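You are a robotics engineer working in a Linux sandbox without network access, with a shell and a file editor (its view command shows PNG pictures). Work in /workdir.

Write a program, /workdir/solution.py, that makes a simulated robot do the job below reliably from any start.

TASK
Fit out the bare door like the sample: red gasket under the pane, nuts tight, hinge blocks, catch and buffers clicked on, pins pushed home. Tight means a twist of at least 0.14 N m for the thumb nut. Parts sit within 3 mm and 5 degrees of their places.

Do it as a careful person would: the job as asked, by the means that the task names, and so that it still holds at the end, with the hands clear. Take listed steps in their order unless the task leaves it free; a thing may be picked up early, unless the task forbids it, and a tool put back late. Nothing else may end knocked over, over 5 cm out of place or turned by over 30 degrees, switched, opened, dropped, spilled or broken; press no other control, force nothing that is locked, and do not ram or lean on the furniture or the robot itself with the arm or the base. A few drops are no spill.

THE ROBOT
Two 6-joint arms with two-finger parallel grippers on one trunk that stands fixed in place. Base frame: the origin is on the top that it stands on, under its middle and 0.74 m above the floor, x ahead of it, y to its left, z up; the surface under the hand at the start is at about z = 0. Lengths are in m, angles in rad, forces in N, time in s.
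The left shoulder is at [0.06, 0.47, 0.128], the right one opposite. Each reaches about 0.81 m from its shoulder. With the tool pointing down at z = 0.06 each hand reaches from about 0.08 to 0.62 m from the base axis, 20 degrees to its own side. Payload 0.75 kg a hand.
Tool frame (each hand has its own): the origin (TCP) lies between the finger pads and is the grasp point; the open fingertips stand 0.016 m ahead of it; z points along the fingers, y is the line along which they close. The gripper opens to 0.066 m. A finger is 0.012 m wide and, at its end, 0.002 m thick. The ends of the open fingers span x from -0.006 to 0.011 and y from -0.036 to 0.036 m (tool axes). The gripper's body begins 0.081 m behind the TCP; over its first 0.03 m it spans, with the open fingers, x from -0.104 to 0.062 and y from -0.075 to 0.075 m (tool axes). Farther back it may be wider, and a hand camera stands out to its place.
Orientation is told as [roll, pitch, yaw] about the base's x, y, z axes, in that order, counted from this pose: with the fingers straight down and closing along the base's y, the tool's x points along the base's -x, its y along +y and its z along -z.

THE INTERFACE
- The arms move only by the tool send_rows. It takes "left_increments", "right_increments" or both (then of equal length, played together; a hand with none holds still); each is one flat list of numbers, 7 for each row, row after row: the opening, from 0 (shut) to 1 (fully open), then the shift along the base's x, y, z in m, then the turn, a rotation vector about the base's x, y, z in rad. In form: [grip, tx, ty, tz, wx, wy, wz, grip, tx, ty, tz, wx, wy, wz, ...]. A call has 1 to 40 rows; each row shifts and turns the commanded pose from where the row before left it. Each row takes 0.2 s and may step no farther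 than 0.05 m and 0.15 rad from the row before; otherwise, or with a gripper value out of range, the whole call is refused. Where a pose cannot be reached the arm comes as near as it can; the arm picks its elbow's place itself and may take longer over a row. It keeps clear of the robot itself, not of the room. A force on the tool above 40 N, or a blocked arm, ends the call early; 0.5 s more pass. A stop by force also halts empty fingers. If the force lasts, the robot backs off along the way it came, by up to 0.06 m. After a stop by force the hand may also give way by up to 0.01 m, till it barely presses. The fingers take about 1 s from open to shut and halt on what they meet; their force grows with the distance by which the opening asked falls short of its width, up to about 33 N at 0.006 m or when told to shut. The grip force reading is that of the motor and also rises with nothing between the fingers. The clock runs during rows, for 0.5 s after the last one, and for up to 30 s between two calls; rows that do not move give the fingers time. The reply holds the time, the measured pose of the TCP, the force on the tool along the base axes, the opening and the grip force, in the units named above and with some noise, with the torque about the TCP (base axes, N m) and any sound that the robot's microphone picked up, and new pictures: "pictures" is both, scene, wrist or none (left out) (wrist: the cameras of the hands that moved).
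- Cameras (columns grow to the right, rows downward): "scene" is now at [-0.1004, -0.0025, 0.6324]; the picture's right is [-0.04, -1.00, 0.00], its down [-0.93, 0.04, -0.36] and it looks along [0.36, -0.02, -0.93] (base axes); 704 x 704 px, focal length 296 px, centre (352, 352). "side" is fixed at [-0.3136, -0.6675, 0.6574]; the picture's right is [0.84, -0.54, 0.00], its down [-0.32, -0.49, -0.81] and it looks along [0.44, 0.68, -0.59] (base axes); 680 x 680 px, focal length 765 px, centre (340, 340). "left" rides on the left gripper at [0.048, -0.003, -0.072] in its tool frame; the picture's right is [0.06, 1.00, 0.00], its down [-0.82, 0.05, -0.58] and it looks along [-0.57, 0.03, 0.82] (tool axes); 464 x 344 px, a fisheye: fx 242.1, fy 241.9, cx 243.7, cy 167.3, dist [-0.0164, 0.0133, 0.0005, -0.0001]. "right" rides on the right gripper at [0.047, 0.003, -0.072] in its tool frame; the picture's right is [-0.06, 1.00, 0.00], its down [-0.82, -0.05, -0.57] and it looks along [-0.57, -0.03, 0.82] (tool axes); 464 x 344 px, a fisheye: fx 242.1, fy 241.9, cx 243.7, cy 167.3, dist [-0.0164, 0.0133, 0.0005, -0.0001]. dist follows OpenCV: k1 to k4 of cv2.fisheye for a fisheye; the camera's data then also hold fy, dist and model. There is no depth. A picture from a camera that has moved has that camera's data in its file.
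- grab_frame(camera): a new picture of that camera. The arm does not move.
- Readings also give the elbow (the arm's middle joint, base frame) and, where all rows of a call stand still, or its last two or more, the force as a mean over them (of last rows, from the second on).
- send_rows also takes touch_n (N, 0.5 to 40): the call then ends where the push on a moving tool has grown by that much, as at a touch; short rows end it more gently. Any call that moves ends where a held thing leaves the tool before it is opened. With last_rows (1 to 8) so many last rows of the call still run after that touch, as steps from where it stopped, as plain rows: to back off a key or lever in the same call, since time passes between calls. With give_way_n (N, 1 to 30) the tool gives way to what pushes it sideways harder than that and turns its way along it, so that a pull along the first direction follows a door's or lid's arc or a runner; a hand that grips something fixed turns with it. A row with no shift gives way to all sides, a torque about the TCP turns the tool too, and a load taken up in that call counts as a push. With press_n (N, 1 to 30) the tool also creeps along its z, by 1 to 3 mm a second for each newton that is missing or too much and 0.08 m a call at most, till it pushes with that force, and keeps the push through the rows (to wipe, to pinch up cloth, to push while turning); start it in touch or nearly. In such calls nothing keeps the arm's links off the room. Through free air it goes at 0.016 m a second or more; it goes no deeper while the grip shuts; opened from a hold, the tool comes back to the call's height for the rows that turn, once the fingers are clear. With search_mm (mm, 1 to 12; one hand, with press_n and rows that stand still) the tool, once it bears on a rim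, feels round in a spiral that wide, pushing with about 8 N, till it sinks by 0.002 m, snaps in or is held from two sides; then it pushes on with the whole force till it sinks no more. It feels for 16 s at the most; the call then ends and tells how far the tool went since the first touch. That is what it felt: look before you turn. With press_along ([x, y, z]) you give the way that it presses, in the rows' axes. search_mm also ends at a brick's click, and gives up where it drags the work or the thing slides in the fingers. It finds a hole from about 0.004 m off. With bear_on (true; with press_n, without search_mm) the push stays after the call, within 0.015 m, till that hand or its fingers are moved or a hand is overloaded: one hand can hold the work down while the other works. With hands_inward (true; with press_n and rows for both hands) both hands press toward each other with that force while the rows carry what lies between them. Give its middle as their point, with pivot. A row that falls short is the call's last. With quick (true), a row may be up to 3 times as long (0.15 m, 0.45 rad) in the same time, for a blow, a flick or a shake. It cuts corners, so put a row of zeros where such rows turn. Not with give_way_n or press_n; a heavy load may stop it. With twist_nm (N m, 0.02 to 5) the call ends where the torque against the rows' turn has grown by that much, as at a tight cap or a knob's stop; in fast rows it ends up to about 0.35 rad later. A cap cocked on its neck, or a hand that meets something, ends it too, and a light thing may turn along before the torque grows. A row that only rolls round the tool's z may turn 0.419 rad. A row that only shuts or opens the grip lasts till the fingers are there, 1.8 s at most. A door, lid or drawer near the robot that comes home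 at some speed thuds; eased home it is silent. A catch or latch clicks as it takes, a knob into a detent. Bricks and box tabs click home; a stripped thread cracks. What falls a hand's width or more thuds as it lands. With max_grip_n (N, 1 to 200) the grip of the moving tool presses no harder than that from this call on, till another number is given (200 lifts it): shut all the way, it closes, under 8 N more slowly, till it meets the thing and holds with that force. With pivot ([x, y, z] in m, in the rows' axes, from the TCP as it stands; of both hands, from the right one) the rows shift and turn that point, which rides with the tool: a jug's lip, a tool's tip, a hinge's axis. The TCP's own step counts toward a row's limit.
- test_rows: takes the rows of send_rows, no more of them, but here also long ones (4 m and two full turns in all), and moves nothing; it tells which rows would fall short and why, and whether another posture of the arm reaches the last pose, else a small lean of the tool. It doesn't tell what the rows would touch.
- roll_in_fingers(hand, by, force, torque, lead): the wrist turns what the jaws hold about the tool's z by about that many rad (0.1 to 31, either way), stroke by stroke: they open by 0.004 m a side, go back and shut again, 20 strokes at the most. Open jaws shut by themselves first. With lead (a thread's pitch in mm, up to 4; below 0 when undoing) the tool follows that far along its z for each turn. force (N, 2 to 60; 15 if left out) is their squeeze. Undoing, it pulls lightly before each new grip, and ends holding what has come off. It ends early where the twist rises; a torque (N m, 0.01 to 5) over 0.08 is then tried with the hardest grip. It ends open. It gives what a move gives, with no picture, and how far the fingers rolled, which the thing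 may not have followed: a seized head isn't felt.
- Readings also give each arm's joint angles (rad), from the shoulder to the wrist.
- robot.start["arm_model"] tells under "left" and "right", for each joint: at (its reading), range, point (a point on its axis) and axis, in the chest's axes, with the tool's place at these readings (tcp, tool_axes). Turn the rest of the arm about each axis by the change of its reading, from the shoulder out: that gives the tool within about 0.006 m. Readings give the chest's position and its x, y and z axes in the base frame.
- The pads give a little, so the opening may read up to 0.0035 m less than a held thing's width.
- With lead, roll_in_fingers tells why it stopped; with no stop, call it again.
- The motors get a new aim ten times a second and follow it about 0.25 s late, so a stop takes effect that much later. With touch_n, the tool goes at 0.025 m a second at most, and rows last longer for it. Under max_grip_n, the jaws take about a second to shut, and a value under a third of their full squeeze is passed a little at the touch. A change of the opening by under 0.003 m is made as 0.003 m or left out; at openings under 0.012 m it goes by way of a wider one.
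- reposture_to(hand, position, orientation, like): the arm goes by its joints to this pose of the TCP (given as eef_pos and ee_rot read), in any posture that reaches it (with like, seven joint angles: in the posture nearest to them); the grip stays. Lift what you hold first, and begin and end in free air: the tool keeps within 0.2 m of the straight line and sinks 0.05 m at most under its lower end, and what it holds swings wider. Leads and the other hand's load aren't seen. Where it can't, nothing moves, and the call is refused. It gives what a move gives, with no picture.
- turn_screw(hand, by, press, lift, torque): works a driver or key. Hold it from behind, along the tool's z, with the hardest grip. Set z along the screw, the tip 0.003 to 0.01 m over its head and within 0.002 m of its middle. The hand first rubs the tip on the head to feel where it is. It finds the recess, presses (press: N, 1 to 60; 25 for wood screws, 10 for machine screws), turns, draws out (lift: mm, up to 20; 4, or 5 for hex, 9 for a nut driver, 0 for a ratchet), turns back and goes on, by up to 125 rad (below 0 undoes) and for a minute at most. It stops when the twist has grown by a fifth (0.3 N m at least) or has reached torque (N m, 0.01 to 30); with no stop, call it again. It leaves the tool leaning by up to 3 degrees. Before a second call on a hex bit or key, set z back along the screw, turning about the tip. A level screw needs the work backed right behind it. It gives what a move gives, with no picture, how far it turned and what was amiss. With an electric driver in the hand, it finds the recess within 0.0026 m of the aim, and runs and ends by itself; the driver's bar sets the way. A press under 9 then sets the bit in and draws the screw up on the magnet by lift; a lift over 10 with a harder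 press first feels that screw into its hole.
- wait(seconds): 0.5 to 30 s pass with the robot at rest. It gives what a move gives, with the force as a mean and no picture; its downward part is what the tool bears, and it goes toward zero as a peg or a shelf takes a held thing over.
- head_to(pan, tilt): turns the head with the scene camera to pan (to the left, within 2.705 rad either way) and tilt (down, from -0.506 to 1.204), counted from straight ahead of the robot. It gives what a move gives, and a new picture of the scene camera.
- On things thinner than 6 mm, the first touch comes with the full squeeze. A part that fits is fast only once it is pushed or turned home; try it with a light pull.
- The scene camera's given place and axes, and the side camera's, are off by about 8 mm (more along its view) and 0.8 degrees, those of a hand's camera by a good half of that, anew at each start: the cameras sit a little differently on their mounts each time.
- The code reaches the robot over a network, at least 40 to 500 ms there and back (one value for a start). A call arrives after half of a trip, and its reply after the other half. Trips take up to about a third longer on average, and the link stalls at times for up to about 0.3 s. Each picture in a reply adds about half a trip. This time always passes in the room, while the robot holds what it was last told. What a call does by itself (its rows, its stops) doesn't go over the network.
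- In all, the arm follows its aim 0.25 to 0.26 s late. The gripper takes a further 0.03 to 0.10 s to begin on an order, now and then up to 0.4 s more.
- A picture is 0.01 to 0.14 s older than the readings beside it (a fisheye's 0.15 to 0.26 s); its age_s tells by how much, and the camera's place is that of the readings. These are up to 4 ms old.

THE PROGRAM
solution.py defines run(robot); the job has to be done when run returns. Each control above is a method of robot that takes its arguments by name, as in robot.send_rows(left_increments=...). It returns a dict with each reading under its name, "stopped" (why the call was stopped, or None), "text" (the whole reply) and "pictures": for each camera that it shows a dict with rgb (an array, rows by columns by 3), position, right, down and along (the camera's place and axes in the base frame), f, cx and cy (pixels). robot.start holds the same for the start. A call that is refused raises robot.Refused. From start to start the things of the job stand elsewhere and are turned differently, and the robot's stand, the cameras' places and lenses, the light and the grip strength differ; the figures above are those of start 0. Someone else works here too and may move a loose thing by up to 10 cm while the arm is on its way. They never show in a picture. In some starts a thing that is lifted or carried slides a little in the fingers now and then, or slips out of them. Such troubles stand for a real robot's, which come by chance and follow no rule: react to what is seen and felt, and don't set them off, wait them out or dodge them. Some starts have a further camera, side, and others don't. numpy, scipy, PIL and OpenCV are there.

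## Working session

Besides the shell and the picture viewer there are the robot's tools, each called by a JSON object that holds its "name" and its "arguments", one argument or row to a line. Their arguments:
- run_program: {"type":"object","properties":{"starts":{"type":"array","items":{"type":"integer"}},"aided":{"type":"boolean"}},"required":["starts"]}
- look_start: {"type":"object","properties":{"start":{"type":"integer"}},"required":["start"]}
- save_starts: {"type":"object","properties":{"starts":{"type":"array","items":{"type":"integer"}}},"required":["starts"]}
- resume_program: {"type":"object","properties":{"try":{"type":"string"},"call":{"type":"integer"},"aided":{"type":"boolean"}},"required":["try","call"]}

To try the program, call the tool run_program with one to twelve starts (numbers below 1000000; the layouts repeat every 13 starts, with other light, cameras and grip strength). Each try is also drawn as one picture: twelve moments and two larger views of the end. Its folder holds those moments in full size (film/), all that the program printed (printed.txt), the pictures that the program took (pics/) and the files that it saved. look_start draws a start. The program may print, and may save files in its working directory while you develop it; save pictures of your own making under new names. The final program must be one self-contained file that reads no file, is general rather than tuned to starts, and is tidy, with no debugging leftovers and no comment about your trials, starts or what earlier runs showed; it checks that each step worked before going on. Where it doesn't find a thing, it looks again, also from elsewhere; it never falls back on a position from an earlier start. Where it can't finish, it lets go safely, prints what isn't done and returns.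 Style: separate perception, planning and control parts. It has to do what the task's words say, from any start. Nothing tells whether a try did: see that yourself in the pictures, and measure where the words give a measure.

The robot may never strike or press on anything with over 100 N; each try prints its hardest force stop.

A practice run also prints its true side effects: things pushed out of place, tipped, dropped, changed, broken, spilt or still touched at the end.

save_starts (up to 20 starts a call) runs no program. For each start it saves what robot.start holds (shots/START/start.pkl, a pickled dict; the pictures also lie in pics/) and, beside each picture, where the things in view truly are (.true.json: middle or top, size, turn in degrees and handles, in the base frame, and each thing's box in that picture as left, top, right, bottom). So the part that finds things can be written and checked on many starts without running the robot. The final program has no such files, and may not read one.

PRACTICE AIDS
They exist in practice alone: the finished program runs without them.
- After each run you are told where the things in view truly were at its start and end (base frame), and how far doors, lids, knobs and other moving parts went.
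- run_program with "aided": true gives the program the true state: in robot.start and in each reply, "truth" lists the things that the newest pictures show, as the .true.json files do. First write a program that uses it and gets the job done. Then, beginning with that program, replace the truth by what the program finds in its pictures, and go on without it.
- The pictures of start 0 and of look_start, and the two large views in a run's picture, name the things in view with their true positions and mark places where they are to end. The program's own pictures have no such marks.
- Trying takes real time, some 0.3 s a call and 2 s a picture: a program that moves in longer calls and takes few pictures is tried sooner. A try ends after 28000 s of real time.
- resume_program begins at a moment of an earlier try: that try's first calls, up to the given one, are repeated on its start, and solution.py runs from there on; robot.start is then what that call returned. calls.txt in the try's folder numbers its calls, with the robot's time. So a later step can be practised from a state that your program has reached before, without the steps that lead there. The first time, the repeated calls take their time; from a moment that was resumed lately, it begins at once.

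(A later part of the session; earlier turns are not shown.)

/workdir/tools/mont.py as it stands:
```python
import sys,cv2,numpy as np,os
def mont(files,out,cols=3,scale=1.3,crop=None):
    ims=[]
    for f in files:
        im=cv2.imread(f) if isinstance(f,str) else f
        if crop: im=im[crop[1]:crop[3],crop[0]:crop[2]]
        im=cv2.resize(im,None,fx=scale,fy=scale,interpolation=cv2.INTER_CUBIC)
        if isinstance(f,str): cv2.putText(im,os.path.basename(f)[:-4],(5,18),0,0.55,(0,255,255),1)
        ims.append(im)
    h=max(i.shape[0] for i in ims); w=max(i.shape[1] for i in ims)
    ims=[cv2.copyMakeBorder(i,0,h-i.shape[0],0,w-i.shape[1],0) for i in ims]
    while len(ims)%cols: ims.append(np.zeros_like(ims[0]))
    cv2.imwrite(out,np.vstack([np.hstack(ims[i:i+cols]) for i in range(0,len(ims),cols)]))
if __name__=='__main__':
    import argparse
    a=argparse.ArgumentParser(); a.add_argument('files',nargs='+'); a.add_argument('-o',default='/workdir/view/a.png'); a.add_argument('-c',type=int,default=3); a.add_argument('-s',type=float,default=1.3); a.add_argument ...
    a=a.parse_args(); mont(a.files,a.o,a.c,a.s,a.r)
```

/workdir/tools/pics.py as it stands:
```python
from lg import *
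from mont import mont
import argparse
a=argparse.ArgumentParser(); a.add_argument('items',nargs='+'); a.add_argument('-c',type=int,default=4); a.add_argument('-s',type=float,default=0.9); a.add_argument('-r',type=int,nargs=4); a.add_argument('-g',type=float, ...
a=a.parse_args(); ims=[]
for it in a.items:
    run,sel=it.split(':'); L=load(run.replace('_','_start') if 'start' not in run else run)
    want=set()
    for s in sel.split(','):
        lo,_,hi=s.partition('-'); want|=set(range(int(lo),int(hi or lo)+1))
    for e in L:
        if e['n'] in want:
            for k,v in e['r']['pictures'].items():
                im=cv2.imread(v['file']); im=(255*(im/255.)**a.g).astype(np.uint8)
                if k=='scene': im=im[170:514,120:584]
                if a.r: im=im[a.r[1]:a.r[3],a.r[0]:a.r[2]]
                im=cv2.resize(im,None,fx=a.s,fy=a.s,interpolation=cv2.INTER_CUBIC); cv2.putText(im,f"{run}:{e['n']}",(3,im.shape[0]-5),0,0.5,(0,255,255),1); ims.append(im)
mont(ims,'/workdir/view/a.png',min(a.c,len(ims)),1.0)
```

```bash
cd /workdir; awk '/TAKE right hinge pin/{c++} c>=1' runs/028_start120/notes.txt | grep -v "door ok\|held |\|descend\|pin at\|shove" | cut -c1-170 | head -90
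```

```text
[881 1684s] TAKE right hinge pin [ 371.3 -178.7   14.0]
[883 1689s]   locate hinge pin wood sur 4 share 0.95 2/2 12/15 0/3 3/4 0/1 16/16 3/3 10/10 49/49 2/2 12/13 1/1 49/49 [  -1.8    0.7   -0.0    0.0    0.0 -108.1]
[885 1689s]   grasp turn 0 lean 0.0 at 0 0 crowd 0.00 1
[886 1695s]   locate hinge pin wood sur 0 share 0.91 14/16 0/4 0/1 0/3 13/17 4/4 7/7 3/3 47/48 1/1 14/14 1/1 47/47 [ 0.3  0.1 -0.0  0.0  0.0  6.7]
[889 1700s]   pinch w 2.7
[889 1700s]   gripped w 2.7 miss [ 1.4  0.8  2.6  5.9 -9.7 -4.7] F [-0.1 -0.8  0.7]
[890 1702s]   SLID
[894 1713s]   lower [  0.2   0.8  20.2] F [ 0.3  0.8  1.3]
[895 1714s]   lower [  1.0   0.8  11.6] F [-0.7 -3.1  1.8]
[896 1716s]   lower [-1.7 -0.2  9.8] F [ 0.1 -1.2  5.5]
[897 1718s]   lower [-2.0 -0.5  9.5] F [-1.4 -7.1  9.8]
[902 1728s] TAKE left hinge pin [ 177.9   85.2   12.0]
[904 1733s]   locate hinge pin green sur 4 share 1.00 17/17 2/2 2/2 3/3 16/16 3/3 8/8 3/3 47/47 1/1 14/14 1/1 47/47 [  6.9  -1.8   0.0   0.0   0.0 -76.5]
[905 1733s]   grasp turn 0 lean 0.0 at 0 0 crowd 0.19 1
[906 1736s]   locate hinge pin green sur 0 share 0.99 17/17 3/3 1/1 3/3 17/17 4/4 6/6 4/4 47/47 1/1 13/14 1/1 47/47 [-0.0  0.1  0.0  0.0  0.0  1.0]
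[909 1740s] TROUBLE the fingers do not get round the hinge pin
[910 1742s] TAKE left hinge pin [ 184.7   83.4   12.0]
[912 1744s]   locate hinge pin green sur 0 share 1.00 17/17 2/2 2/2 3/3 16/16 3/3 8/8 3/3 48/48 1/1 14/14 1/1 48/48 [ 0.2 -0.4  0.0  0.0 -0.0  2.1]
[913 1744s]   grasp turn 0 lean 0.0 at 0 0 crowd 0.18 1
[914 1747s]   locate hinge pin green sur 0 share 1.00 17/17 3/3 1/1 3/3 17/17 4/4 6/6 4/4 47/47 1/1 14/14 1/1 47/47 [-0.2  0.3 -0.0  0.0 -0.0  0.4]
[918 1752s]   pinch w 4.6
[918 1752s]   gripped w 4.6 miss [ 4.3  1.2 -0.7  5.2  0.3  3.5] F [-3.4  1.5 12.8]
[927 1778s]   helper miss [ -2.5  -9.0  -5.1 -45.6  19.7   5.0] F [-3.1 -9.7 20.1] joints [ 1.2  0.2  2.1  0.8  0.1 -1.6]
[941 1808s]   pin short [-20.0   0.7   2.1] True
[946 1816s]   behind [-0.3 -0.8 -0.2 -0.2 -6.1 -2.7] F [ 0.2 -0.7  0.7]
[952 1830s]   lifted F [ 2.3  5.4 -1.5]
[957 1845s]   SEATED shortfall -0.5
[958 1853s] TAKE right hinge pin [ 371.3 -178.7   14.0]
[960 1858s]   locate hinge pin wood NONE [ 0.0  0.0  0.0  0.0  0.0  0.0]
[964 1863s]   locate hinge pin wood sur 1 share 0.99 16/16 1/1 14/15 15/15 2/3 4/4 50/50 50/50 4/4 9/9 1/1 [ -0.0   0.4   0.0   0.0   0.0 -88.4]
[965 1863s]   grasp turn 180 lean 0.0 at 0 0 crowd 0.04 1
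[966 1867s]   locate hinge pin wood sur 0 share 0.88 15/16 1/2 12/12 2/2 4/16 0/2 4/4 1/2 48/50 48/50 4/4 6/6 4/4 [ 0.4 -0.7  0.0  0.0  0.0 -4.5]
[969 1872s]   pinch w 4.6
[969 1872s]   gripped w 4.6 miss [  2.1   2.4   2.8   7.8 -13.1  -4.8] F [-2.5 -1.4  1.4]
[970 1874s]   SLID
[974 1887s]   lower [-0.1 -0.6 19.9] F [-0.3  1.4  2.6]
[975 1888s]   lower [  0.1   0.7  12.0] F [-0.1 -0.9  2.1]
[976 1890s]   lower [ 2.0 -0.1 10.2] F [  1.0   1.3  10.9]
[977 1891s]   lower [ 1.9 -0.1  9.9] F [-1.9 -4.4 10.9]
[980 1896s] TAKE right hinge pin [ 173.9   61.1   12.0]
[984 1898s]   locate hinge pin green sur 1 share 0.85 17/17 3/3 4/8 3/3 3/17 1/3 1/1 3/3 46/47 47/47 4/4 6/6 1/4 [ -3.5   2.9  -0.0   0.0  -0.0 -33.7]
[986 1898s]   grasp turn 180 lean -0.3 at 0 0 crowd 0.45 1
[987 1901s]   locate hinge pin green sur 1 share 0.81 17/17 3/3 3/8 3/3 14/18 0/3 3/3 44/47 34/47 3/3 5/5 1/4 [-0.1 -0.2 -0.0  0.0 -0.0 -4.0]
[994 1911s]   pinch w 4.8
[994 1911s]   gripped w 4.8 miss [-3.5 -1.7 -2.7  3.5 -0.7 -2.9] F [-1.0 -4.4  6.4]
[1002 1921s]   lower [-0.9 -1.1 20.6] F [ 1.6  1.1  1.7]
[1003 1922s]   lower [-0.0  1.0 13.4] F [ 0.9  1.0  1.6]
[1004 1924s]   lower [ 1.1 -0.0  6.5] F [ 0.1  1.3  1.6]
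[1005 1925s]   lower [-0.2  0.2  0.9] F [-0.5  1.7  4.2]
[1006 1926s]   lower [ 0.8 -0.3  0.7] F [-2.7 -7.2  4.5]
[1009 1931s] TAKE right hinge pin [ 174.6   60.2   12.0]
[1013 1933s]   locate hinge pin green sur 1 share 0.83 17/17 3/3 1/8 3/3 6/17 0/3 0/1 3/3 47/47 41/47 4/4 6/6 4/4 [ -0.8  -1.9  -0.0  -0.0  -0.0 -79.9]
[1015 1933s]   grasp turn 180 lean -0.3 at 0 0 crowd 0.37 1
[1016 1936s]   locate hinge pin green sur 0 share 0.71 17/17 1/3 1/8 0/3 15/17 2/4 4/4 48/48 15/47 3/3 5/5 4/4 [ 0.1 -0.3 -0.0 -0.0 -0.0  8.2]
[1023 1946s]   pinch w 4.7
[1023 1946s]   gripped w 4.7 miss [-3.8 -2.4 -2.2 -4.4 25.2  7.8] F [-2.1 -1.6  5.1]
[1031 1955s]   lower [-0.7 -0.1 21.1] F [ 0.6  0.9  2.2]
[1032 1957s]   lower [  0.2   0.3  14.2] F [ 0.3  1.0  2.4]
[1033 1958s]   lower [ 0.7 -0.6  7.4] F [ 1.2  0.6  2.5]
[1034 1960s]   lower [-0.8  0.0  0.3] F [ 0.2  1.9  3.9]
[1035 1961s]   lower [-0.6  0.1  0.2] F [-0.8 -5.2  3.8]
[1038 1965s] TAKE right hinge pin [ 174.6   58.8   12.0]
[1042 1968s]   locate hinge pin green sur 0 share 0.83 17/17 3/3 8/8 1/3 3/17 0/3 0/1 3/3 47/47 39/47 4/4 6/6 4/4 [ 0.2 -0.6  0.0  0.0  0.0 -9.2]
[1044 1968s]   grasp turn 180 lean -0.3 at 0 0 crowd 0.34 1
[1045 1971s]   locate hinge pin green sur 1 share 0.81 17/17 2/3 0/8 1/4 7/17 0/3 4/4 48/48 41/47 3/3 5/5 4/4 [-0.3  0.9 -0.0 -0.0 -0.0  3.0]
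[1052 1981s]   pinch w 4.7
[1052 1981s]   gripped w 4.7 miss [  5.8  -1.6  -2.0   1.6  30.6 -13.2] F [-1.9  1.5 11.9]
[1060 1991s]   lower [-0.4  0.8 18.3] F [ 0.0 -0.9  1.9]
[1061 1992s]   lower [ 1.2 -0.2 13.7] F [ 0.9  0.7  2.1]
[1062 1994s]   lower [ 0.0  0.6  6.5] F [ 0.4  2.3  1.8]
[1063 1995s]   lower [-0.2 -0.3  0.5] F [-0.3  1.8  1.8]
[1064 1996s]   lower [ 0.1 -0.5  0.1] F [-2.4 -8.4  3.1]
[1067 2000s] TROUBLE no hand can bring it there
[1069 2002s] TAKE right hinge pin [ 174.9   59.6   12.0]
[1072 2005s]   locate hinge pin green sur 0 share 0.79 17/17 3/3 1/8 1/3 3/17 0/3 0/1 3/3 47/47 40/47 4/4 6/6 4/4 [-0.2  0.1 -0.0 -0.0 -0.0 -2.4]
[1074 2005s]   grasp turn 180 lean -0.3 at 0 0 crowd 0.34 1
[1075 2007s]   locate hinge pin green sur 0 share 0.82 16/17 0/3 0/8 1/3 5/17 0/4 4/4 48/48 47/47 3/3 5/5 4/4 [-0.0 -0.2 -0.0 -0.0 -0.0  4.2]
[1083 2018s]   pinch w 4.9
[1083 2018s]   gripped w 4.9 miss [ 5.5 -0.4 -2.0 13.0 22.5 -4.9] F [-2.6  0.0 10.3]
[1091 2028s]   lower [ 2.2 -1.2 21.2] F [ 0.4  0.9  1.5]
[1092 2029s]   lower [-1.8  1.3 12.1] F [-0.6 -2.6  0.9]
[1093 2031s]   lower [ 0.8 -0.9  6.3] F [ 0.8  0.1  1.5]
[1094 2032s]   lower [ 1.5 -0.8  2.8] F [-0.5 -1.5  5.3]
[1095 2034s]   lower [ 2.0 -1.1  1.6] F [ 1.2  2.7  9.1]
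[1096 2035s]   lower [ 1.9 -0.8  1.2] F [ 0.5 -1.1  8.8]
[1099 2040s] TAKE right hinge pin [ 174.6   61.4   12.0]
[1103 2043s]   locate hinge pin green sur 7 share 0.94 17/17 3/3 0/8 3/3 15/17 3/3 1/1 3/3 47/47 47/47 4/4 6/6 4/4 [  -8.4   -3.4   -0.0   -0.0   -0.0 -133.8]
[1105 2043s]   grasp turn 180 lean -0.3 at 0 0 crowd 0.50 1
[1106 2046s]   locate hinge pin green sur 2 share 0.70 17/17 2/3 0/8 1/3 17/17 0/4 4/4 45/47 16/47 3/3 5/5 3/4 [-0.3 -0.4 -0.0 -0.0 -0.0  4.4]
[1111 2053s] TROUBLE the fingers do not get round the hinge pin
```

```bash
cd /workdir; awk '/TAKE right hinge pin/{c++} c>=1' runs/028_start120/notes.txt | grep  "TAKE\|grasp\|PLACE\|TROUBLE\|gripped" | cut -c1-130 | tail -32;  grep -n "held |" runs/028_start120/notes.txt | awk -F'[][ ]' '$2==890 || $2==892|| $2==893 || $2==970 || $2==972|| $2==973' | cut -c1-200; ./py tools/pics.py 028_120:886,890,893,904,966,970,973,984,987,1013,1042,1075 -s 0.8 -c 4
```

```text
[1141 2097s] TAKE right hinge pin [ 172.2   61.9   12.0]
[1147 2100s]   grasp turn 0 lean 0.3 at 0 0 crowd 0.43 1
[1157 2116s]   gripped w 4.9 miss [  4.2  -1.6  -2.2   9.7  41.9 -12.2] F [-4.5 -4.4 11.6]
[1159 2119s] PLACE right hinge pin at (28, 0) mm on the door
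[1173 2138s] TAKE right hinge pin [ 173.8   60.3   12.0]
[1179 2141s]   grasp turn 0 lean 0.3 at 0 0 crowd 0.11 1
[1186 2152s]   gripped w 4.6 miss [ 6.1 -1.7 -1.3 19.7 42.5 -8.5] F [-3.3 -0.7 11.8]
[1188 2154s] PLACE right hinge pin at (28, 0) mm on the door
[1201 2172s] TAKE right hinge pin [ 173.6   59.6   12.0]
[1207 2175s]   grasp turn 0 lean 0.3 at 0 0 crowd 0.14 1
[1213 2184s]   gripped w 4.6 miss [ 2.8 -2.1 -2.5 -7.3 29.3 -4.4] F [-1.5 -0.9 12.7]
[1215 2187s] PLACE right hinge pin at (28, 0) mm on the door
[1228 2204s] TROUBLE no hand can bring it there
[1230 2206s] TAKE right hinge pin [ 173.9   60.6   12.0]
[1235 2209s]   grasp turn 0 lean 0.3 at 0 0 crowd 0.14 1
[1240 2217s] TROUBLE the fingers do not get round the hinge pin
[1242 2220s] TAKE right hinge pin [ 173.4   60.8   12.0]
[1248 2222s]   grasp turn 0 lean 0.3 at 0 0 crowd 0.12 1
[1255 2233s]   gripped w 4.6 miss [ 3.6 -1.3 -2.1  0.0 19.5 -0.5] F [-0.2  2.7 11.5]
[1257 2236s] PLACE right hinge pin at (28, 0) mm on the door
[1270 2253s] TAKE right hinge pin [ 173.7   59.5   12.0]
[1276 2256s]   grasp turn 0 lean 0.3 at 0 0 crowd 0.11 1
[1284 2268s]   gripped w 4.9 miss [ 4.4  0.3 -1.6 19.3 44.9 -7.0] F [-3.3 -1.5 11.2]
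[1286 2270s] PLACE right hinge pin at (28, 0) mm on the door
[1299 2288s] TAKE right hinge pin [ 175.8   58.8   12.0]
[1305 2291s]   grasp turn 0 lean 0.3 at 0 0 crowd 0.12 1
[1311 2301s]   gripped w 4.7 miss [ 3.0 -1.6 -0.8 -4.0 17.8  1.7] F [-1.2 -1.8 10.5]
[1313 2303s] PLACE right hinge pin at (28, 0) mm on the door
[1326 2321s] TAKE right hinge pin [ 174.1   59.2   12.0]
[1332 2324s]   grasp turn 0 lean 0.0 at 0 0 crowd 0.10 1
[1343 2340s]   gripped w 4.6 miss [ 5.3 -1.1 -1.9 -8.7 -0.1 -7.0] F [-1.2 -7.6 12.9]
[1345 2342s] PLACE right hinge pin at (80, 52) mm on the door
643:[890 1702s]   held | sur 1 share 0.48 [-0.0  0.3  0.7 -0.0 -6.3 14.0] | sur 2 share 0.84 [  -0.8   -0.1    2.3    0.1 -193.2   -2.4] w 2.7
647:[892 1709s]   held | sur 0 share 0.90 [ 0.0  0.1  0.0 -0.3 -0.4  0.1] | sur 0 share 0.89 [  0.9   0.0  -0.3   0.0 -45.5  -3.2] w 2.7
649:[893 1711s]   held | sur 0 share 0.83 [-0.0  0.0  0.1 -0.0  0.1  0.1] | sur 0 share 0.86 [ 0.7 -0.0  1.1  0.2 -5.4 -2.5] w 2.7
704:[970 1874s]   held | sur 6 share 0.71 [ -0.4   0.2   2.0   0.0  21.7 -17.9] | sur 9 share 1.00 [ -2.0   0.9   8.8  -0.3 144.2 -28.9] w 4.6
708:[972 1882s]   held | sur 4 share 0.54 [-0.5 -0.1 -0.3  0.5 -0.3 -0.4] | sur 2 share 0.70 [ 0.7 -0.4 -3.6  2.3 22.7 -1.2] w 4.4
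710:[973 1885s]   held | sur 4 share 0.57 [-0.5 -0.1 -0.3  0.5 -2.0 -2.5] | sur 7 share 0.68 [   1.0   -0.4   -4.0    0.7 -111.8   11.2] w 4.4
```

View /workdir/view/a.png

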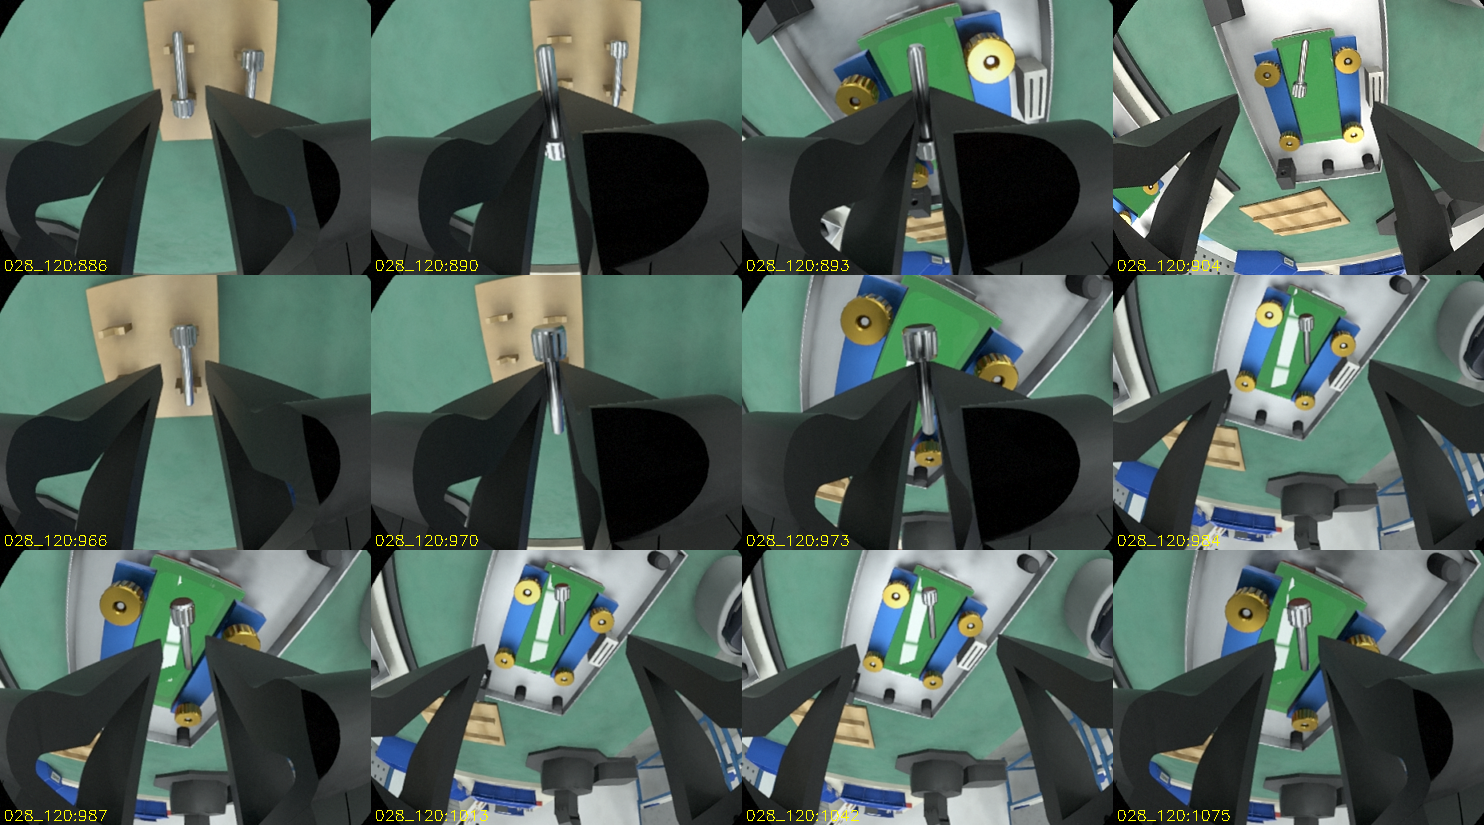

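```bash
cd /workdir; awk '/TAKE left glazing bar/{c++} c>=2' runs/028_start119/notes.txt | awk '/TAKE right thumb/{exit} {print}' | grep -v "dip " | cut -c1-200 | head -120
```

```text
[98 168s] TAKE left glazing bar [ 103.4  253.1    0.0]
[100 172s]   tilt sur 3 share 0.89 121/130 126/132 11/28 | sur 12 share 0.93 141/148 28/28 143/148 14/28 [-11.9  -0.3 -32.8 -26.7  53.0  -5.7]
[100 172s]   locate glazing bar mat sur 1 share 0.89 122/131 126/132 11/28 [ 0.1  0.3  0.0  0.0  0.0 -4.7]
[101 172s]   grasp turn 180 lean 0.0 at 0 0 crowd 0.00 1
[102 174s]   tilt sur 5 share 0.71 107/143 109/145 9/28 | sur 0 share 0.71 106/142 108/143 9/28 [-0.1  0.7 -1.5 22.6 34.7  0.7]
[102 174s]   locate glazing bar mat sur 3 share 0.72 108/144 110/145 9/28 [-0.6 -0.6  0.0  0.0  0.0  1.0]
[104 176s]     descend -1.4 F [-1.4  0.1  1.0]
[105 178s]   pinch w 18.9
[105 178s]   gripped w 18.9 miss [ -0.5  -1.8   1.5  -9.2  -7.7 -13.1] F [-0.7  0.1  2.0]
[106 179s]   held | sur 1 share 0.50 [  0.1  -0.1  -0.1   0.1   8.0 -16.2] | sur 1 share 0.50 [  0.5  -0.1   0.2   0.1  11.2 -16.2] w 18.9
[107 179s] PLACE left glazing bar at (0, -31) mm on the door
[109 184s]   door ok sur 1 share 0.87 17/34 59/59 37/37 [ 0.0 -0.1 -0.1  1.4  1.9 -0.1]
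[109 184s]   held | sur 14 share 0.61 [ -0.0  -0.1   0.1   0.4  -5.4 -18.1] | sur 20 share 0.74 [-10.5   0.1   1.6   0.0   4.2 -18.1] w 18.9
[110 186s]   door ok sur 3 share 0.99 34/35 48/48 33/33 [ 0.5 -0.5  0.6 -0.6  0.8 -0.9]
[110 186s]   held | sur 13 share 0.70 [ -0.0  -0.1   0.1   0.4  -5.6 -16.8] | sur 18 share 0.83 [-10.5   0.1   1.2   0.0   2.8 -17.1] w 18.9
[113 189s]   enter [ 0.0  0.0] at [-0.6  0.1 19.1] tilt [ 3.8  0.1  0.9] F [-1.1  9.2 14.2]
[114 190s]   door ok sur 1 share 1.00 35/35 49/49 33/33 [ 0.3  0.5 -0.1  1.1  0.4  0.3]
[114 190s]   held | sur 7 share 0.65 [ -0.0  -0.0   0.0   0.0  -3.2 -13.2] | sur 13 share 0.78 [ -8.8   0.2   2.1   2.2  13.9 -13.9] w 18.9
[118 195s]   enter [ 0.0  0.0] at [  0.4   0.3  19.2] tilt [-0.8  0.3  0.7] F [-0.8  4.9 13.6]
[122 199s]   FELT error -0.4
[126 204s]   enter [ 0.0  0.0] at [-0.0  0.1 19.6] tilt [ 1.6  0.8 -1.5] F [-1.0  7.8 10.5]
[129 207s]   enter [ 1.1  0.0] at [  0.5   0.0  19.4] tilt [-2.0 -0.7 -1.4] F [-1.0  7.7 11.7]
[132 210s]   enter [-1.0  0.5] at [-2.8  0.4 19.5] tilt [ 10.0   2.1   1.2] F [-0.3  6.6 13.2]
[135 214s]   enter [ 0.7 -0.8] at [ 1.1 -0.7 19.5] tilt [-2.7  4.1 -1.2] F [-1.4  6.3 13.9]
[136 215s]   door ok sur 0 share 1.00 34/34 49/49 33/33 [-0.1 -0.1 -0.1  0.4  1.1 -1.2]
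[136 215s]   held | sur 4 share 0.66 [-0.0  0.0 -0.1 -0.0  4.7 -8.4] | sur 8 share 0.78 [-8.4  0.1  2.2  2.8 22.5 -8.5] w 18.9
[139 219s]   enter [-0.3  1.1] at [-0.7  1.1 19.4] tilt [ 2.6 -2.8  1.3] F [  0.5   4.6  12.8]
[142 222s]   enter [-0.2 -1.1] at [-1.1 -0.4 19.2] tilt [  3.9  12.2   1.0] F [-0.9  5.7 17.8]
[145 226s]   enter [ 0.6  0.9] at [  0.9   1.5  19.1] tilt [-1.0  0.7 -0.4] F [-0.9  9.2 13.2]
[148 229s]   enter [ 2.0  0.0] at [ 0.6 -0.1 19.5] tilt [-3.5  7.0  0.2] F [  0.7   7.2  11.4]
[151 232s]   enter [-1.8  0.9] at [-3.6  1.4 19.3] tilt [16.1  9.4 -0.7] F [-1.3  1.8 13.0]
[152 234s]   door ok sur 1 share 1.00 35/35 50/50 33/33 [-0.3 -0.1 -0.2  1.3  0.9  1.5]
[152 234s]   held | sur 6 share 0.60 [ -0.0  -0.0   0.1   0.1 -10.1  -5.6] | sur 7 share 0.72 [-8.8  0.1  1.7  2.0 -1.3 -6.0] w 18.9
[156 238s]   enter [ 1.3 -1.5] at [ 0.9 -2.0 19.1] tilt [ 1.4 -0.1 -4.2] F [-1.8  5.1 13.6]
[159 241s]   enter [-0.5  1.9] at [-1.9  1.4 19.0] tilt [ 21.4 -26.3  -1.6] F [-0.8  7.6 13.4]
[162 245s]   enter [-0.4 -2.0] at [-0.4 -1.6 18.9] tilt [ 11.8 -15.1   8.4] F [-1.2  6.1 11.1]
[165 248s]   enter [ 1.2  1.6] at [-1.4  2.2 18.9] tilt [ 17.7 -31.8   7.2] F [ 0.0  1.2  8.9]
[168 252s]   enter [-1.8 -1.0] at [-2.7 -0.6 18.9] tilt [ 23.8 -15.3  -2.0] F [-1.3  7.9 10.9]
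[168 252s] TROUBLE it does not go in
[169 254s]   held | sur 4 share 0.66 [ 0.0  0.1  0.1 -0.3 -6.5 -7.2] | sur 7 share 0.78 [-8.0  0.1  2.7  2.2 -0.7 -6.3] w 18.9
[170 254s] PLACE left glazing bar at (0, -31) mm on the door
[172 255s]   door ok sur 1 share 1.00 13/13 61/61 39/39 [ 0.1 -0.4 -0.1  1.4 -0.1  0.5]
[172 255s]   held | sur 4 share 0.67 [-0.0  0.0  0.1 -0.2 -6.2 -7.5] | sur 7 share 0.78 [-8.4  0.1  2.5  1.3 -4.2 -6.2] w 18.9
[173 257s]   door ok sur 1 share 0.98 35/36 46/46 31/32 [ 0.4  0.3  0.2 -0.3  0.7 -1.0]
[173 257s]   held | sur 7 share 0.59 [ -0.0  -0.1   0.2   0.2 -11.6  -5.8] | sur 7 share 0.72 [-9.0  0.0  2.1  3.4 -4.9 -6.0] w 18.9
[176 260s]   enter [ 0.0  0.0] at [-1.2 -0.0 19.0] tilt [ 2.6 -4.3 -3.9] F [-1.7  4.7 12.7]
[177 262s]   door ok sur 0 share 0.98 35/37 47/47 33/33 [-0.1  0.0 -0.1 -0.1  0.4  0.4]
[177 262s]   held | sur 3 share 0.67 [-0.0 -0.0 -0.0  0.2  3.4 -7.4] | sur 7 share 0.78 [-8.6  0.1  2.3  2.3 18.0 -7.3] w 18.9
[180 265s]   enter [ 0.0  0.0] at [  0.4   0.6  19.0] tilt [ 0.9  2.3  5.0] F [-1.8  9.1 11.6]
[185 271s]   FELT error -0.7
[189 275s]   enter [ 0.0  0.0] at [-0.1  0.1 19.4] tilt [-0.6 -3.9 -0.3] F [-1.9  7.6 13.6]
[192 278s]   enter [ 1.1  0.0] at [  0.4   0.5  19.4] tilt [-2.4 -4.7 -0.3] F [-1.1  6.1 16.0]
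[195 282s]   enter [-1.0  0.5] at [-1.7  0.5 19.4] tilt [ 9.7  0.1 -0.6] F [-0.8  4.0 13.5]
[198 285s]   enter [ 0.7 -0.8] at [ 0.5 -0.4 19.4] tilt [-4.1  5.0  1.3] F [-0.7  4.1 13.0]
[199 286s]   door ok sur 1 share 1.00 35/35 48/48 33/33 [ 0.2  0.2 -0.1  1.9  0.2 -1.8]
[199 286s]   held | sur 4 share 0.60 [-0.0 -0.0 -0.1  0.1  6.2 -7.1] | sur 7 share 0.72 [-8.6  0.1  1.7  2.1 22.6 -7.3] w 18.9
[203 291s]   enter [-0.3  1.1] at [-0.2  0.8 19.3] tilt [-0.3 -4.4 -0.7] F [-1.0  8.9 14.3]
[206 294s]   enter [-0.2 -1.1] at [-1.5  0.2 19.3] tilt [ 6.7  7.6  1.6] F [-1.0  4.4 13.0]
[209 298s]   enter [ 0.6  0.9] at [-0.3  0.6 19.3] tilt [ 2.9  3.8  0.5] F [-1.2  4.9 12.6]
[212 301s]   enter [ 2.0  0.0] at [  0.2   0.6  19.4] tilt [ 2.2  5.5  1.6] F [-0.9  2.6  8.9]
[215 305s]   enter [-1.8  0.9] at [-2.3  0.5 19.2] tilt [ 9.9 10.4 -0.5] F [  0.0   2.5  10.2]
[216 306s]   door ok sur 0 share 1.00 36/36 46/46 32/32 [-0.1 -0.1 -0.1  0.5  1.4  1.2]
[216 306s]   held | sur 4 share 0.67 [-0.0 -0.0  0.1  0.1 -7.3 -5.6] | sur 6 share 0.78 [-8.9  0.0  1.8  2.1 -0.8 -5.5] w 18.9
[219 309s]   enter [ 1.3 -1.5] at [ 0.8 -1.6 19.3] tilt [ 0.9  1.4  3.1] F [-2.5  7.5 10.9]
[222 313s]   enter [-0.5  1.9] at [-1.7  2.3 19.2] tilt [ 17.8 -18.4  -3.7] F [-1.1  6.6 11.4]
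[225 316s]   enter [-0.4 -2.0] at [-2.5 -2.3 19.3] tilt [15.4 -1.4  0.3] F [-1.9  1.6  9.1]
[228 320s]   enter [ 1.2  1.6] at [  0.2   1.8  19.2] tilt [  9.6 -23.8  -0.8] F [-0.2  3.1 10.5]
[231 323s]   enter [-1.8 -1.0] at [-3.0 -0.6 19.2] tilt [19.2 -7.6 -2.1] F [-2.5  7.2 11.4]
[231 323s] TROUBLE it does not go in
[232 325s]   held | sur 3 share 0.63 [ 0.0  0.1  0.1 -0.3 -3.6 -7.1] | sur 7 share 0.75 [-7.9  0.2  2.2  2.0  4.4 -6.6] w 18.9
[238 334s] TAKE left glazing bar [103.6 264.7  -0.0]
[240 335s]   tilt sur 6 share 0.81 132/148 28/28 124/148 0/28 | sur 10 share 0.94 148/148 28/28 141/148 13/28 [ -8.2  -0.5 -33.6 -38.0  74.3   8.4]
[240 335s]   locate glazing bar mat sur 3 share 0.81 132/148 28/28 124/148 0/28 [-0.5 -5.3  0.0  0.0  0.0  7.8]
[241 335s]   grasp turn 180 lean 0.0 at 0 0 crowd 0.00 1
[242 337s]   tilt sur 2 share 0.69 107/143 112/145 0/28 | sur 0 share 0.69 107/143 111/145 0/28 [-0.0  0.5 -1.6 -2.4 22.4  0.7]
[242 337s]   locate glazing bar mat sur 1 share 0.69 107/143 112/145 0/28 [-0.5  0.0  0.0  0.0  0.0  0.8]
[244 340s]     descend -1.3 F [-0.2  0.6  1.9]
[245 341s]   pinch w 18.9
[245 341s]   gripped w 18.9 miss [ 2.2 -0.5  1.4  0.6 -6.4 14.8] F [-1.2 -0.4  1.4]
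[246 343s]   held | sur 0 share 0.47 [-0.0 -0.0  0.0  0.0 -3.5  5.9] | sur 6 share 0.57 [  9.2   0.0  -1.6   0.0 -17.2   6.7] w 18.9
[247 343s] PLACE left glazing bar at (0, -31) mm on the door
[249 347s]   door ok sur 0 share 1.00 35/35 58/58 37/37 [-0.3 -0.2 -0.1  0.9  0.4 -0.1]
[249 347s]   held | sur 3 share 0.85 [-0.2  0.1  0.3  0.9 -0.7  2.9] | sur 1 share 0.85 [-0.2  0.1  0.7  0.9 -2.3  3.1] w 18.9
[250 349s]   door ok sur 0 share 1.00 34/34 46/46 32/32 [ 0.3 -0.1  0.1  0.7  0.6 -0.0]
[250 349s]   held | sur 0 share 0.94 [-0.1 -0.1  0.1  1.1 -1.0  0.3] | sur 0 share 0.92 [-0.2 -0.1  0.1  1.3 -2.0  0.3] w 18.9
[253 352s]   enter [ 0.0  0.0] at [ 0.2  0.5  9.6] tilt [-2.0 -1.6 -0.7] F [-0.3  0.1  1.5]
[254 354s]   lower [-0.4 -0.1  3.4] F [ 0.2 -1.8  2.1]
[255 355s]   lower [-1.0  0.3 -1.1] F [-0.4 -1.0  4.6]
[257 358s]   door ok sur 0 share 0.99 44/44 58/58 43/45 [-0.5  0.4 -0.1  0.3 -0.2 -0.5]
[257 358s]   SEATED sur 2 share 0.82 148/148 28/28 89/148 24/28 [ 0.1  0.7 -0.4 42.3  4.9 -0.0]
```

```bash
cd /workdir; ./py tools/pics.py 028_119:100,102,106,109,110,242,246,250 -s 0.8 -c 4; sed -n 1,188p src/35_parts.py
```

```text
# ======================================================================================================
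# Perception: the loose parts and the bench
# ======================================================================================================

def footprints(view, kind, centre, half, cell, height):
    """Outlines on the bench, in m, of the spots above which a thing of this paint and height may stand."""
    grid = bench_grid(centre, half, cell)
    image = view.paint(kind.paint) * view.clear
    levels = {PIN: (0.5,), NUT: (0.9,)}.get(kind, (0.1, 0.5, 0.9))
    cover = 1.0
    for level in levels:
        pixels = view.project(grid + UP * (height + level * kind.size[2]))
        cover = np.minimum(cover, view.sample(image, pixels) * view.shows(pixels, 0))
    mask = (cover > 0.4).astype(np.uint8)
    bridge = max(1, int((0.006 if kind in (GASKET, PANE) else 0.002) / cell / 2)) * 2 + 1
    mask = cv2.morphologyEx(mask, cv2.MORPH_CLOSE, np.ones((bridge, bridge), np.uint8))
    contours, nesting = cv2.findContours(mask, cv2.RETR_CCOMP, cv2.CHAIN_APPROX_NONE)
    return [grid[contour[:, 0, 1], contour[:, 0, 0], :2] for number, contour in enumerate(contours)
            if len(contour) > 8 and nesting[0, number, 3] < 0]


def rectangle(outline):
    """The pose of the least rectangle round an outline, and its length and width."""
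    middle, sides, angle = cv2.minAreaRect((1e3 * outline).astype(np.float32))
    yaw = np.radians(angle) + np.pi / 2 * (sides[1] > sides[0])
    return flat(*np.array(middle) / 1e3, 0, yaw), np.sort(sides)[::-1] / 1e3


def drawn_out(view, pose, sides):
    """A glazing bar's rectangle; drawn out to its whole length if it ends where the view is blocked."""
    for sign in (1, -1):
        beyond = view.project(apply(pose, [(sign * (sides[0] / 2 + 0.008), 0, BAR.size[2] / 2)]))
        if 0.025 < sides[0] < 0.098 and not np.any(view.shows(beyond) * view.sample(view.clear, beyond)):
            return pose @ flat(sign * (BAR.size[0] - sides[0]) / 2, 0), np.array([BAR.size[0], sides[1]])
    return pose, sides


def head_first(middle, outline):
    """The frame of a pin, from the pose of its middle and its outline."""
    local = apply(inverse(middle), np.c_[outline, np.zeros(len(outline))])
    ends = [np.ptp(local[sign * local[:, 0] > 0.008, 1]) for sign in (-1, 1)]
    return middle @ flat(0, 0, 0, 0 if ends[0] > ends[1] else np.pi) @ flat((PIN_HEAD - PIN.size[0]) / 2, 0)


def ground_round(view, kind, pose, grounds):
    """The paint that surrounds a part in the picture, or None if it is none of the grounds."""
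    hull = view.outline(kind, pose)
    ring = np.vstack([np.linspace(a, b, 2 + int(length(b - a)))[1:] for a, b in zip(hull, np.roll(hull, -1, 0))])
    ring = ring + 5 * unit(ring - hull.mean(0))
    clear = view.sample(view.clear, ring) * view.shows(ring, 0)
    shares = [np.sum(view.sample(view.paint(ground), ring) * clear) / (clear.sum() + 1) for ground in grounds]
    return grounds[np.argmax(shares)] if max(shares) > 0.35 and sum(shares) > 0.55 else None


def spot_parts(view, kind, centre, half, grounds=("mat",)):
    """The parts of a kind that a picture shows within a rectangle, roughly placed, the best match first."""
    grounds = [ground for ground in grounds + ("wood",) * bool(kind.rest) if ground != kind.paint]
    blur = length(view.pose[:3, 3] - np.r_[centre, 0]) / view.focal[0]
    cell, found = float(np.clip(blur / 2, 0.0005, 0.001)), []
    size, glare = np.array(kind.size[:2]), 1.6 * blur * (kind.paint in ("white", "chrome"))
    for ground in grounds:
        lie = kind.lying_on(ground)
        for outline in footprints(view, kind, centre, np.array(half) + kind.size[0] / 2, cell, lie[2, 3]):
            pose, sides = drawn_out(view, *rectangle(outline)) if kind is BAR else rectangle(outline)
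            misfit = length((sides + cell - glare - size) / (0.0012 + blur + 0.04 * size))
            if misfit < 2.2:
                pose = (head_first(pose, outline) if kind is PIN else pose) @ lie
                if ground_round(view, kind, pose, grounds) == ground:
                    found.append((misfit, Part(kind, pose, ground)))
    return [part for _, part in sorted(found, key=lambda entry: entry[0])]


def spot_leaning(view, kind, centre, half, door):
    """Patches within a rectangle that may be flat parts of a kind, lying on other things."""
    height = 0.012
    patches = map(rectangle, footprints(view, kind, centre, np.array(half) + kind.size[0] / 2, 0.001, height))
    return [Part(kind, raised(pose, height), "steel" if on_door(door, pose[:3, 3]) else "mat", propped=True)
            for pose, sides in patches if np.all(np.abs(sides / kind.size[:2] - 1) < (0.3, 0.5))]


def fit_pose(view, kind, pose, spread, reaches=(5, 3, 2)):
    """How a part truly lies, as a twist along its own axes from the pose where it is thought to be."""
    def camera_of(twist):
        return inverse(pose @ nudged(np.eye(4), twist)) @ view.pose

    edges = part_edges(kind, camera_of(np.zeros(6))[:3, 3])
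    spread = np.r_[spread[:5], 1e-4 if kind.round else spread[5]]
    beyond = "colour" if kind is CATCH else None    # its dark magnet strips are no edges
    return fit_edges(view, edges, camera_of, np.zeros(6), np.diag(spread ** 2), kind.paint, beyond, reaches,
                     0.12 * len(edges[0]))


def with_true_tilt(view, part):
    """A flat part at the height and tilt that a picture shows. None if a propped one is not to be seen."""
    level, free = (fit_pose(view, part.kind, part.pose, [0.006, 0.006, rise, tilt, tilt, 0.1], (14, 7, 4, 2))
                   for rise, tilt in ((0.001, 0.008), (0.012, 0.15)))
    note('  tilt', fs(level), '|', fs(free), free.values * 1e3 if free else '')  #DEV
    if free and free.share > 0.8 and (part.propped or not level or level.surprise > 25
                                      or free.share > level.share + (0 if part.astray else 0.1)):
        pose = part.pose @ nudged(np.eye(4), free.values)
        if -0.005 < pose[2, 3] < 0.04 and pose[2, 2] > 0.75:
            return replace(part, pose=pose, propped=True)
    return None if part.propped else part


def pin_shortfall(view, home):
    """How far a pin stands short of its home pose, by where the streaks on its chrome end.

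    None if the pin or its block is not there."""
    axis, radius, step = home @ frame((0, 0, PIN.size[2] / 2)), PIN.size[2] / 2, 0.0005
    block = view.project(apply(axis, np.linspace((0.009, 0, 0), (0.02, 0, 0), 12)))
    if view.sample(view.paint(BLOCK.paint), block).mean() < 0.7:
        return None
    facing = unit(apply(inverse(axis), view.pose[:3, 3]) * [0, 1, 1])
    across = np.arange(-10, 11)[:, None] * step
    arc = across * np.cross(facing, (1, 0, 0)) + np.sqrt(radius ** 2 - across ** 2) * facing
    backs = np.arange(-0.006, 0.046, step)
    grey = view.sample(view.rgb.mean(-1), view.project(apply(axis, arc - backs[:, None, None] * [1, 0, 0])))
    streaks = np.abs(np.diff(grey, 2, axis=1)).sum(1)
    ends = np.arange(16, len(backs) - 8)
    before, after = (np.array([streaks[first:first + 8].mean() for first in firsts]) for firsts in (ends - 8, ends))
    best = np.argmax((before - after) / (after + 0.3 * streaks.max()))
    return backs[ends[best]] - PIN_HEAD / 2 if before[best] > max(100, 2.5 * after[best]) else None


def on_door(door, points, margin=0.0):
    return np.all(np.abs(apply(inverse(door), points)[..., :2]) < DOOR_HALF + margin, axis=-1)


class Bench:
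    """What the head's camera shows: the loose parts and the stand of the sample."""

    CENTRE, HALF = (0.19, 0.0), (0.29, 0.48)

    def __init__(self, picture, door, feet):
        view = View(picture)
        self.camera, self.feet = self.true_camera(view, door), feet
        self.parts = []
        self.update(picture, door)
        view.pose = self.camera
        self.stand = self.find_stand(view, door)

    @staticmethod
    def true_camera(view, door):
        """The camera's pose, corrected by the door's rim."""
        seen = search_door(view, door[:2, 3], (0.04, 0.04), yaw_of(door) + np.radians(np.arange(-4, 5)))[0]
        rough = frame((door - seen)[:3, 3]) @ view.pose
        fit = fit_edges(view, door_edges(window=False), lambda twist: inverse(door) @ nudged(rough, twist), np.zeros(6),
                        np.diag([0.008, 0.008, 0.02, 0.015, 0.015, 0.03]) ** 2, "steel", "mat", (5, 3, 2), 100)
        return nudged(rough, fit.values) if fit else rough

    def patches(self, view, paint, height):
        """The points on the bench, patch by patch, above which a paint shows at some height."""
        grid = bench_grid(self.CENTRE, self.HALF, 0.002)
        mask = (view.sample(view.paint(paint), view.project(grid + UP * height)) > 0.5).astype(np.uint8)
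        count, labels = cv2.connectedComponents(cv2.morphologyEx(mask, cv2.MORPH_OPEN, np.ones((3, 3), np.uint8)))
        return [grid[labels == label] for label in range(1, count)]

    def find_stand(self, view, door):
        """The front edge (x) and the two sides (y) of the white stand behind the door."""
        points = np.vstack([patch for patch in self.patches(view, "white", RIM_Z) if len(patch) > 1500])
        behind = (points[:, 0] > door[0, 3] + 0.05) & (np.abs(points[:, 1] - door[1, 3]) < 0.3)
        points = points[behind & ~on_door(door, points, 0.008)]
        if len(points) < 500:
            return door[0, 3] + 0.13, door[1, 3] - 0.2, door[1, 3] + 0.2
        front = np.percentile(points[:, 0], 1)
        return front, *np.percentile(points[points[:, 0] < front + 0.04, 1], (1, 99))

    def update(self, picture, door):
        """List the parts beside the door. Pins are too thin to be made out from here, but their cradle is not."""
        view = View(picture)
        view.pose = self.camera
        for foot in self.feet:
            view = view.without(FOOT, foot)
        parts = [part for kind in KINDS if kind is not PIN for part in spot_parts(view, kind, self.CENTRE, self.HALF)]
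        for patch in self.patches(view, "wood", 0.004):
            if all(0.065 < side < 0.125 for side in rectangle(patch[:, :2])[1]):
                parts += [Part(PIN, frame(patch.mean(0)) @ PIN.lying_on("wood"), "wood") for _ in range(2)]
        self.parts = [part for part in parts if not on_door(door, part.pose[:3, 3])]

    def forget(self, part):
        """Strike the listed part that is likeliest to be this one."""
        near = [other for other in self.parts
                if other.kind is part.kind and length((other.pose - part.pose)[:2, 3]) < 0.12]
        if near and part.ground in ("mat", "wood"):
            self.parts.remove(min(near, key=lambda other: length((other.pose - part.pose)[:2, 3])))
```

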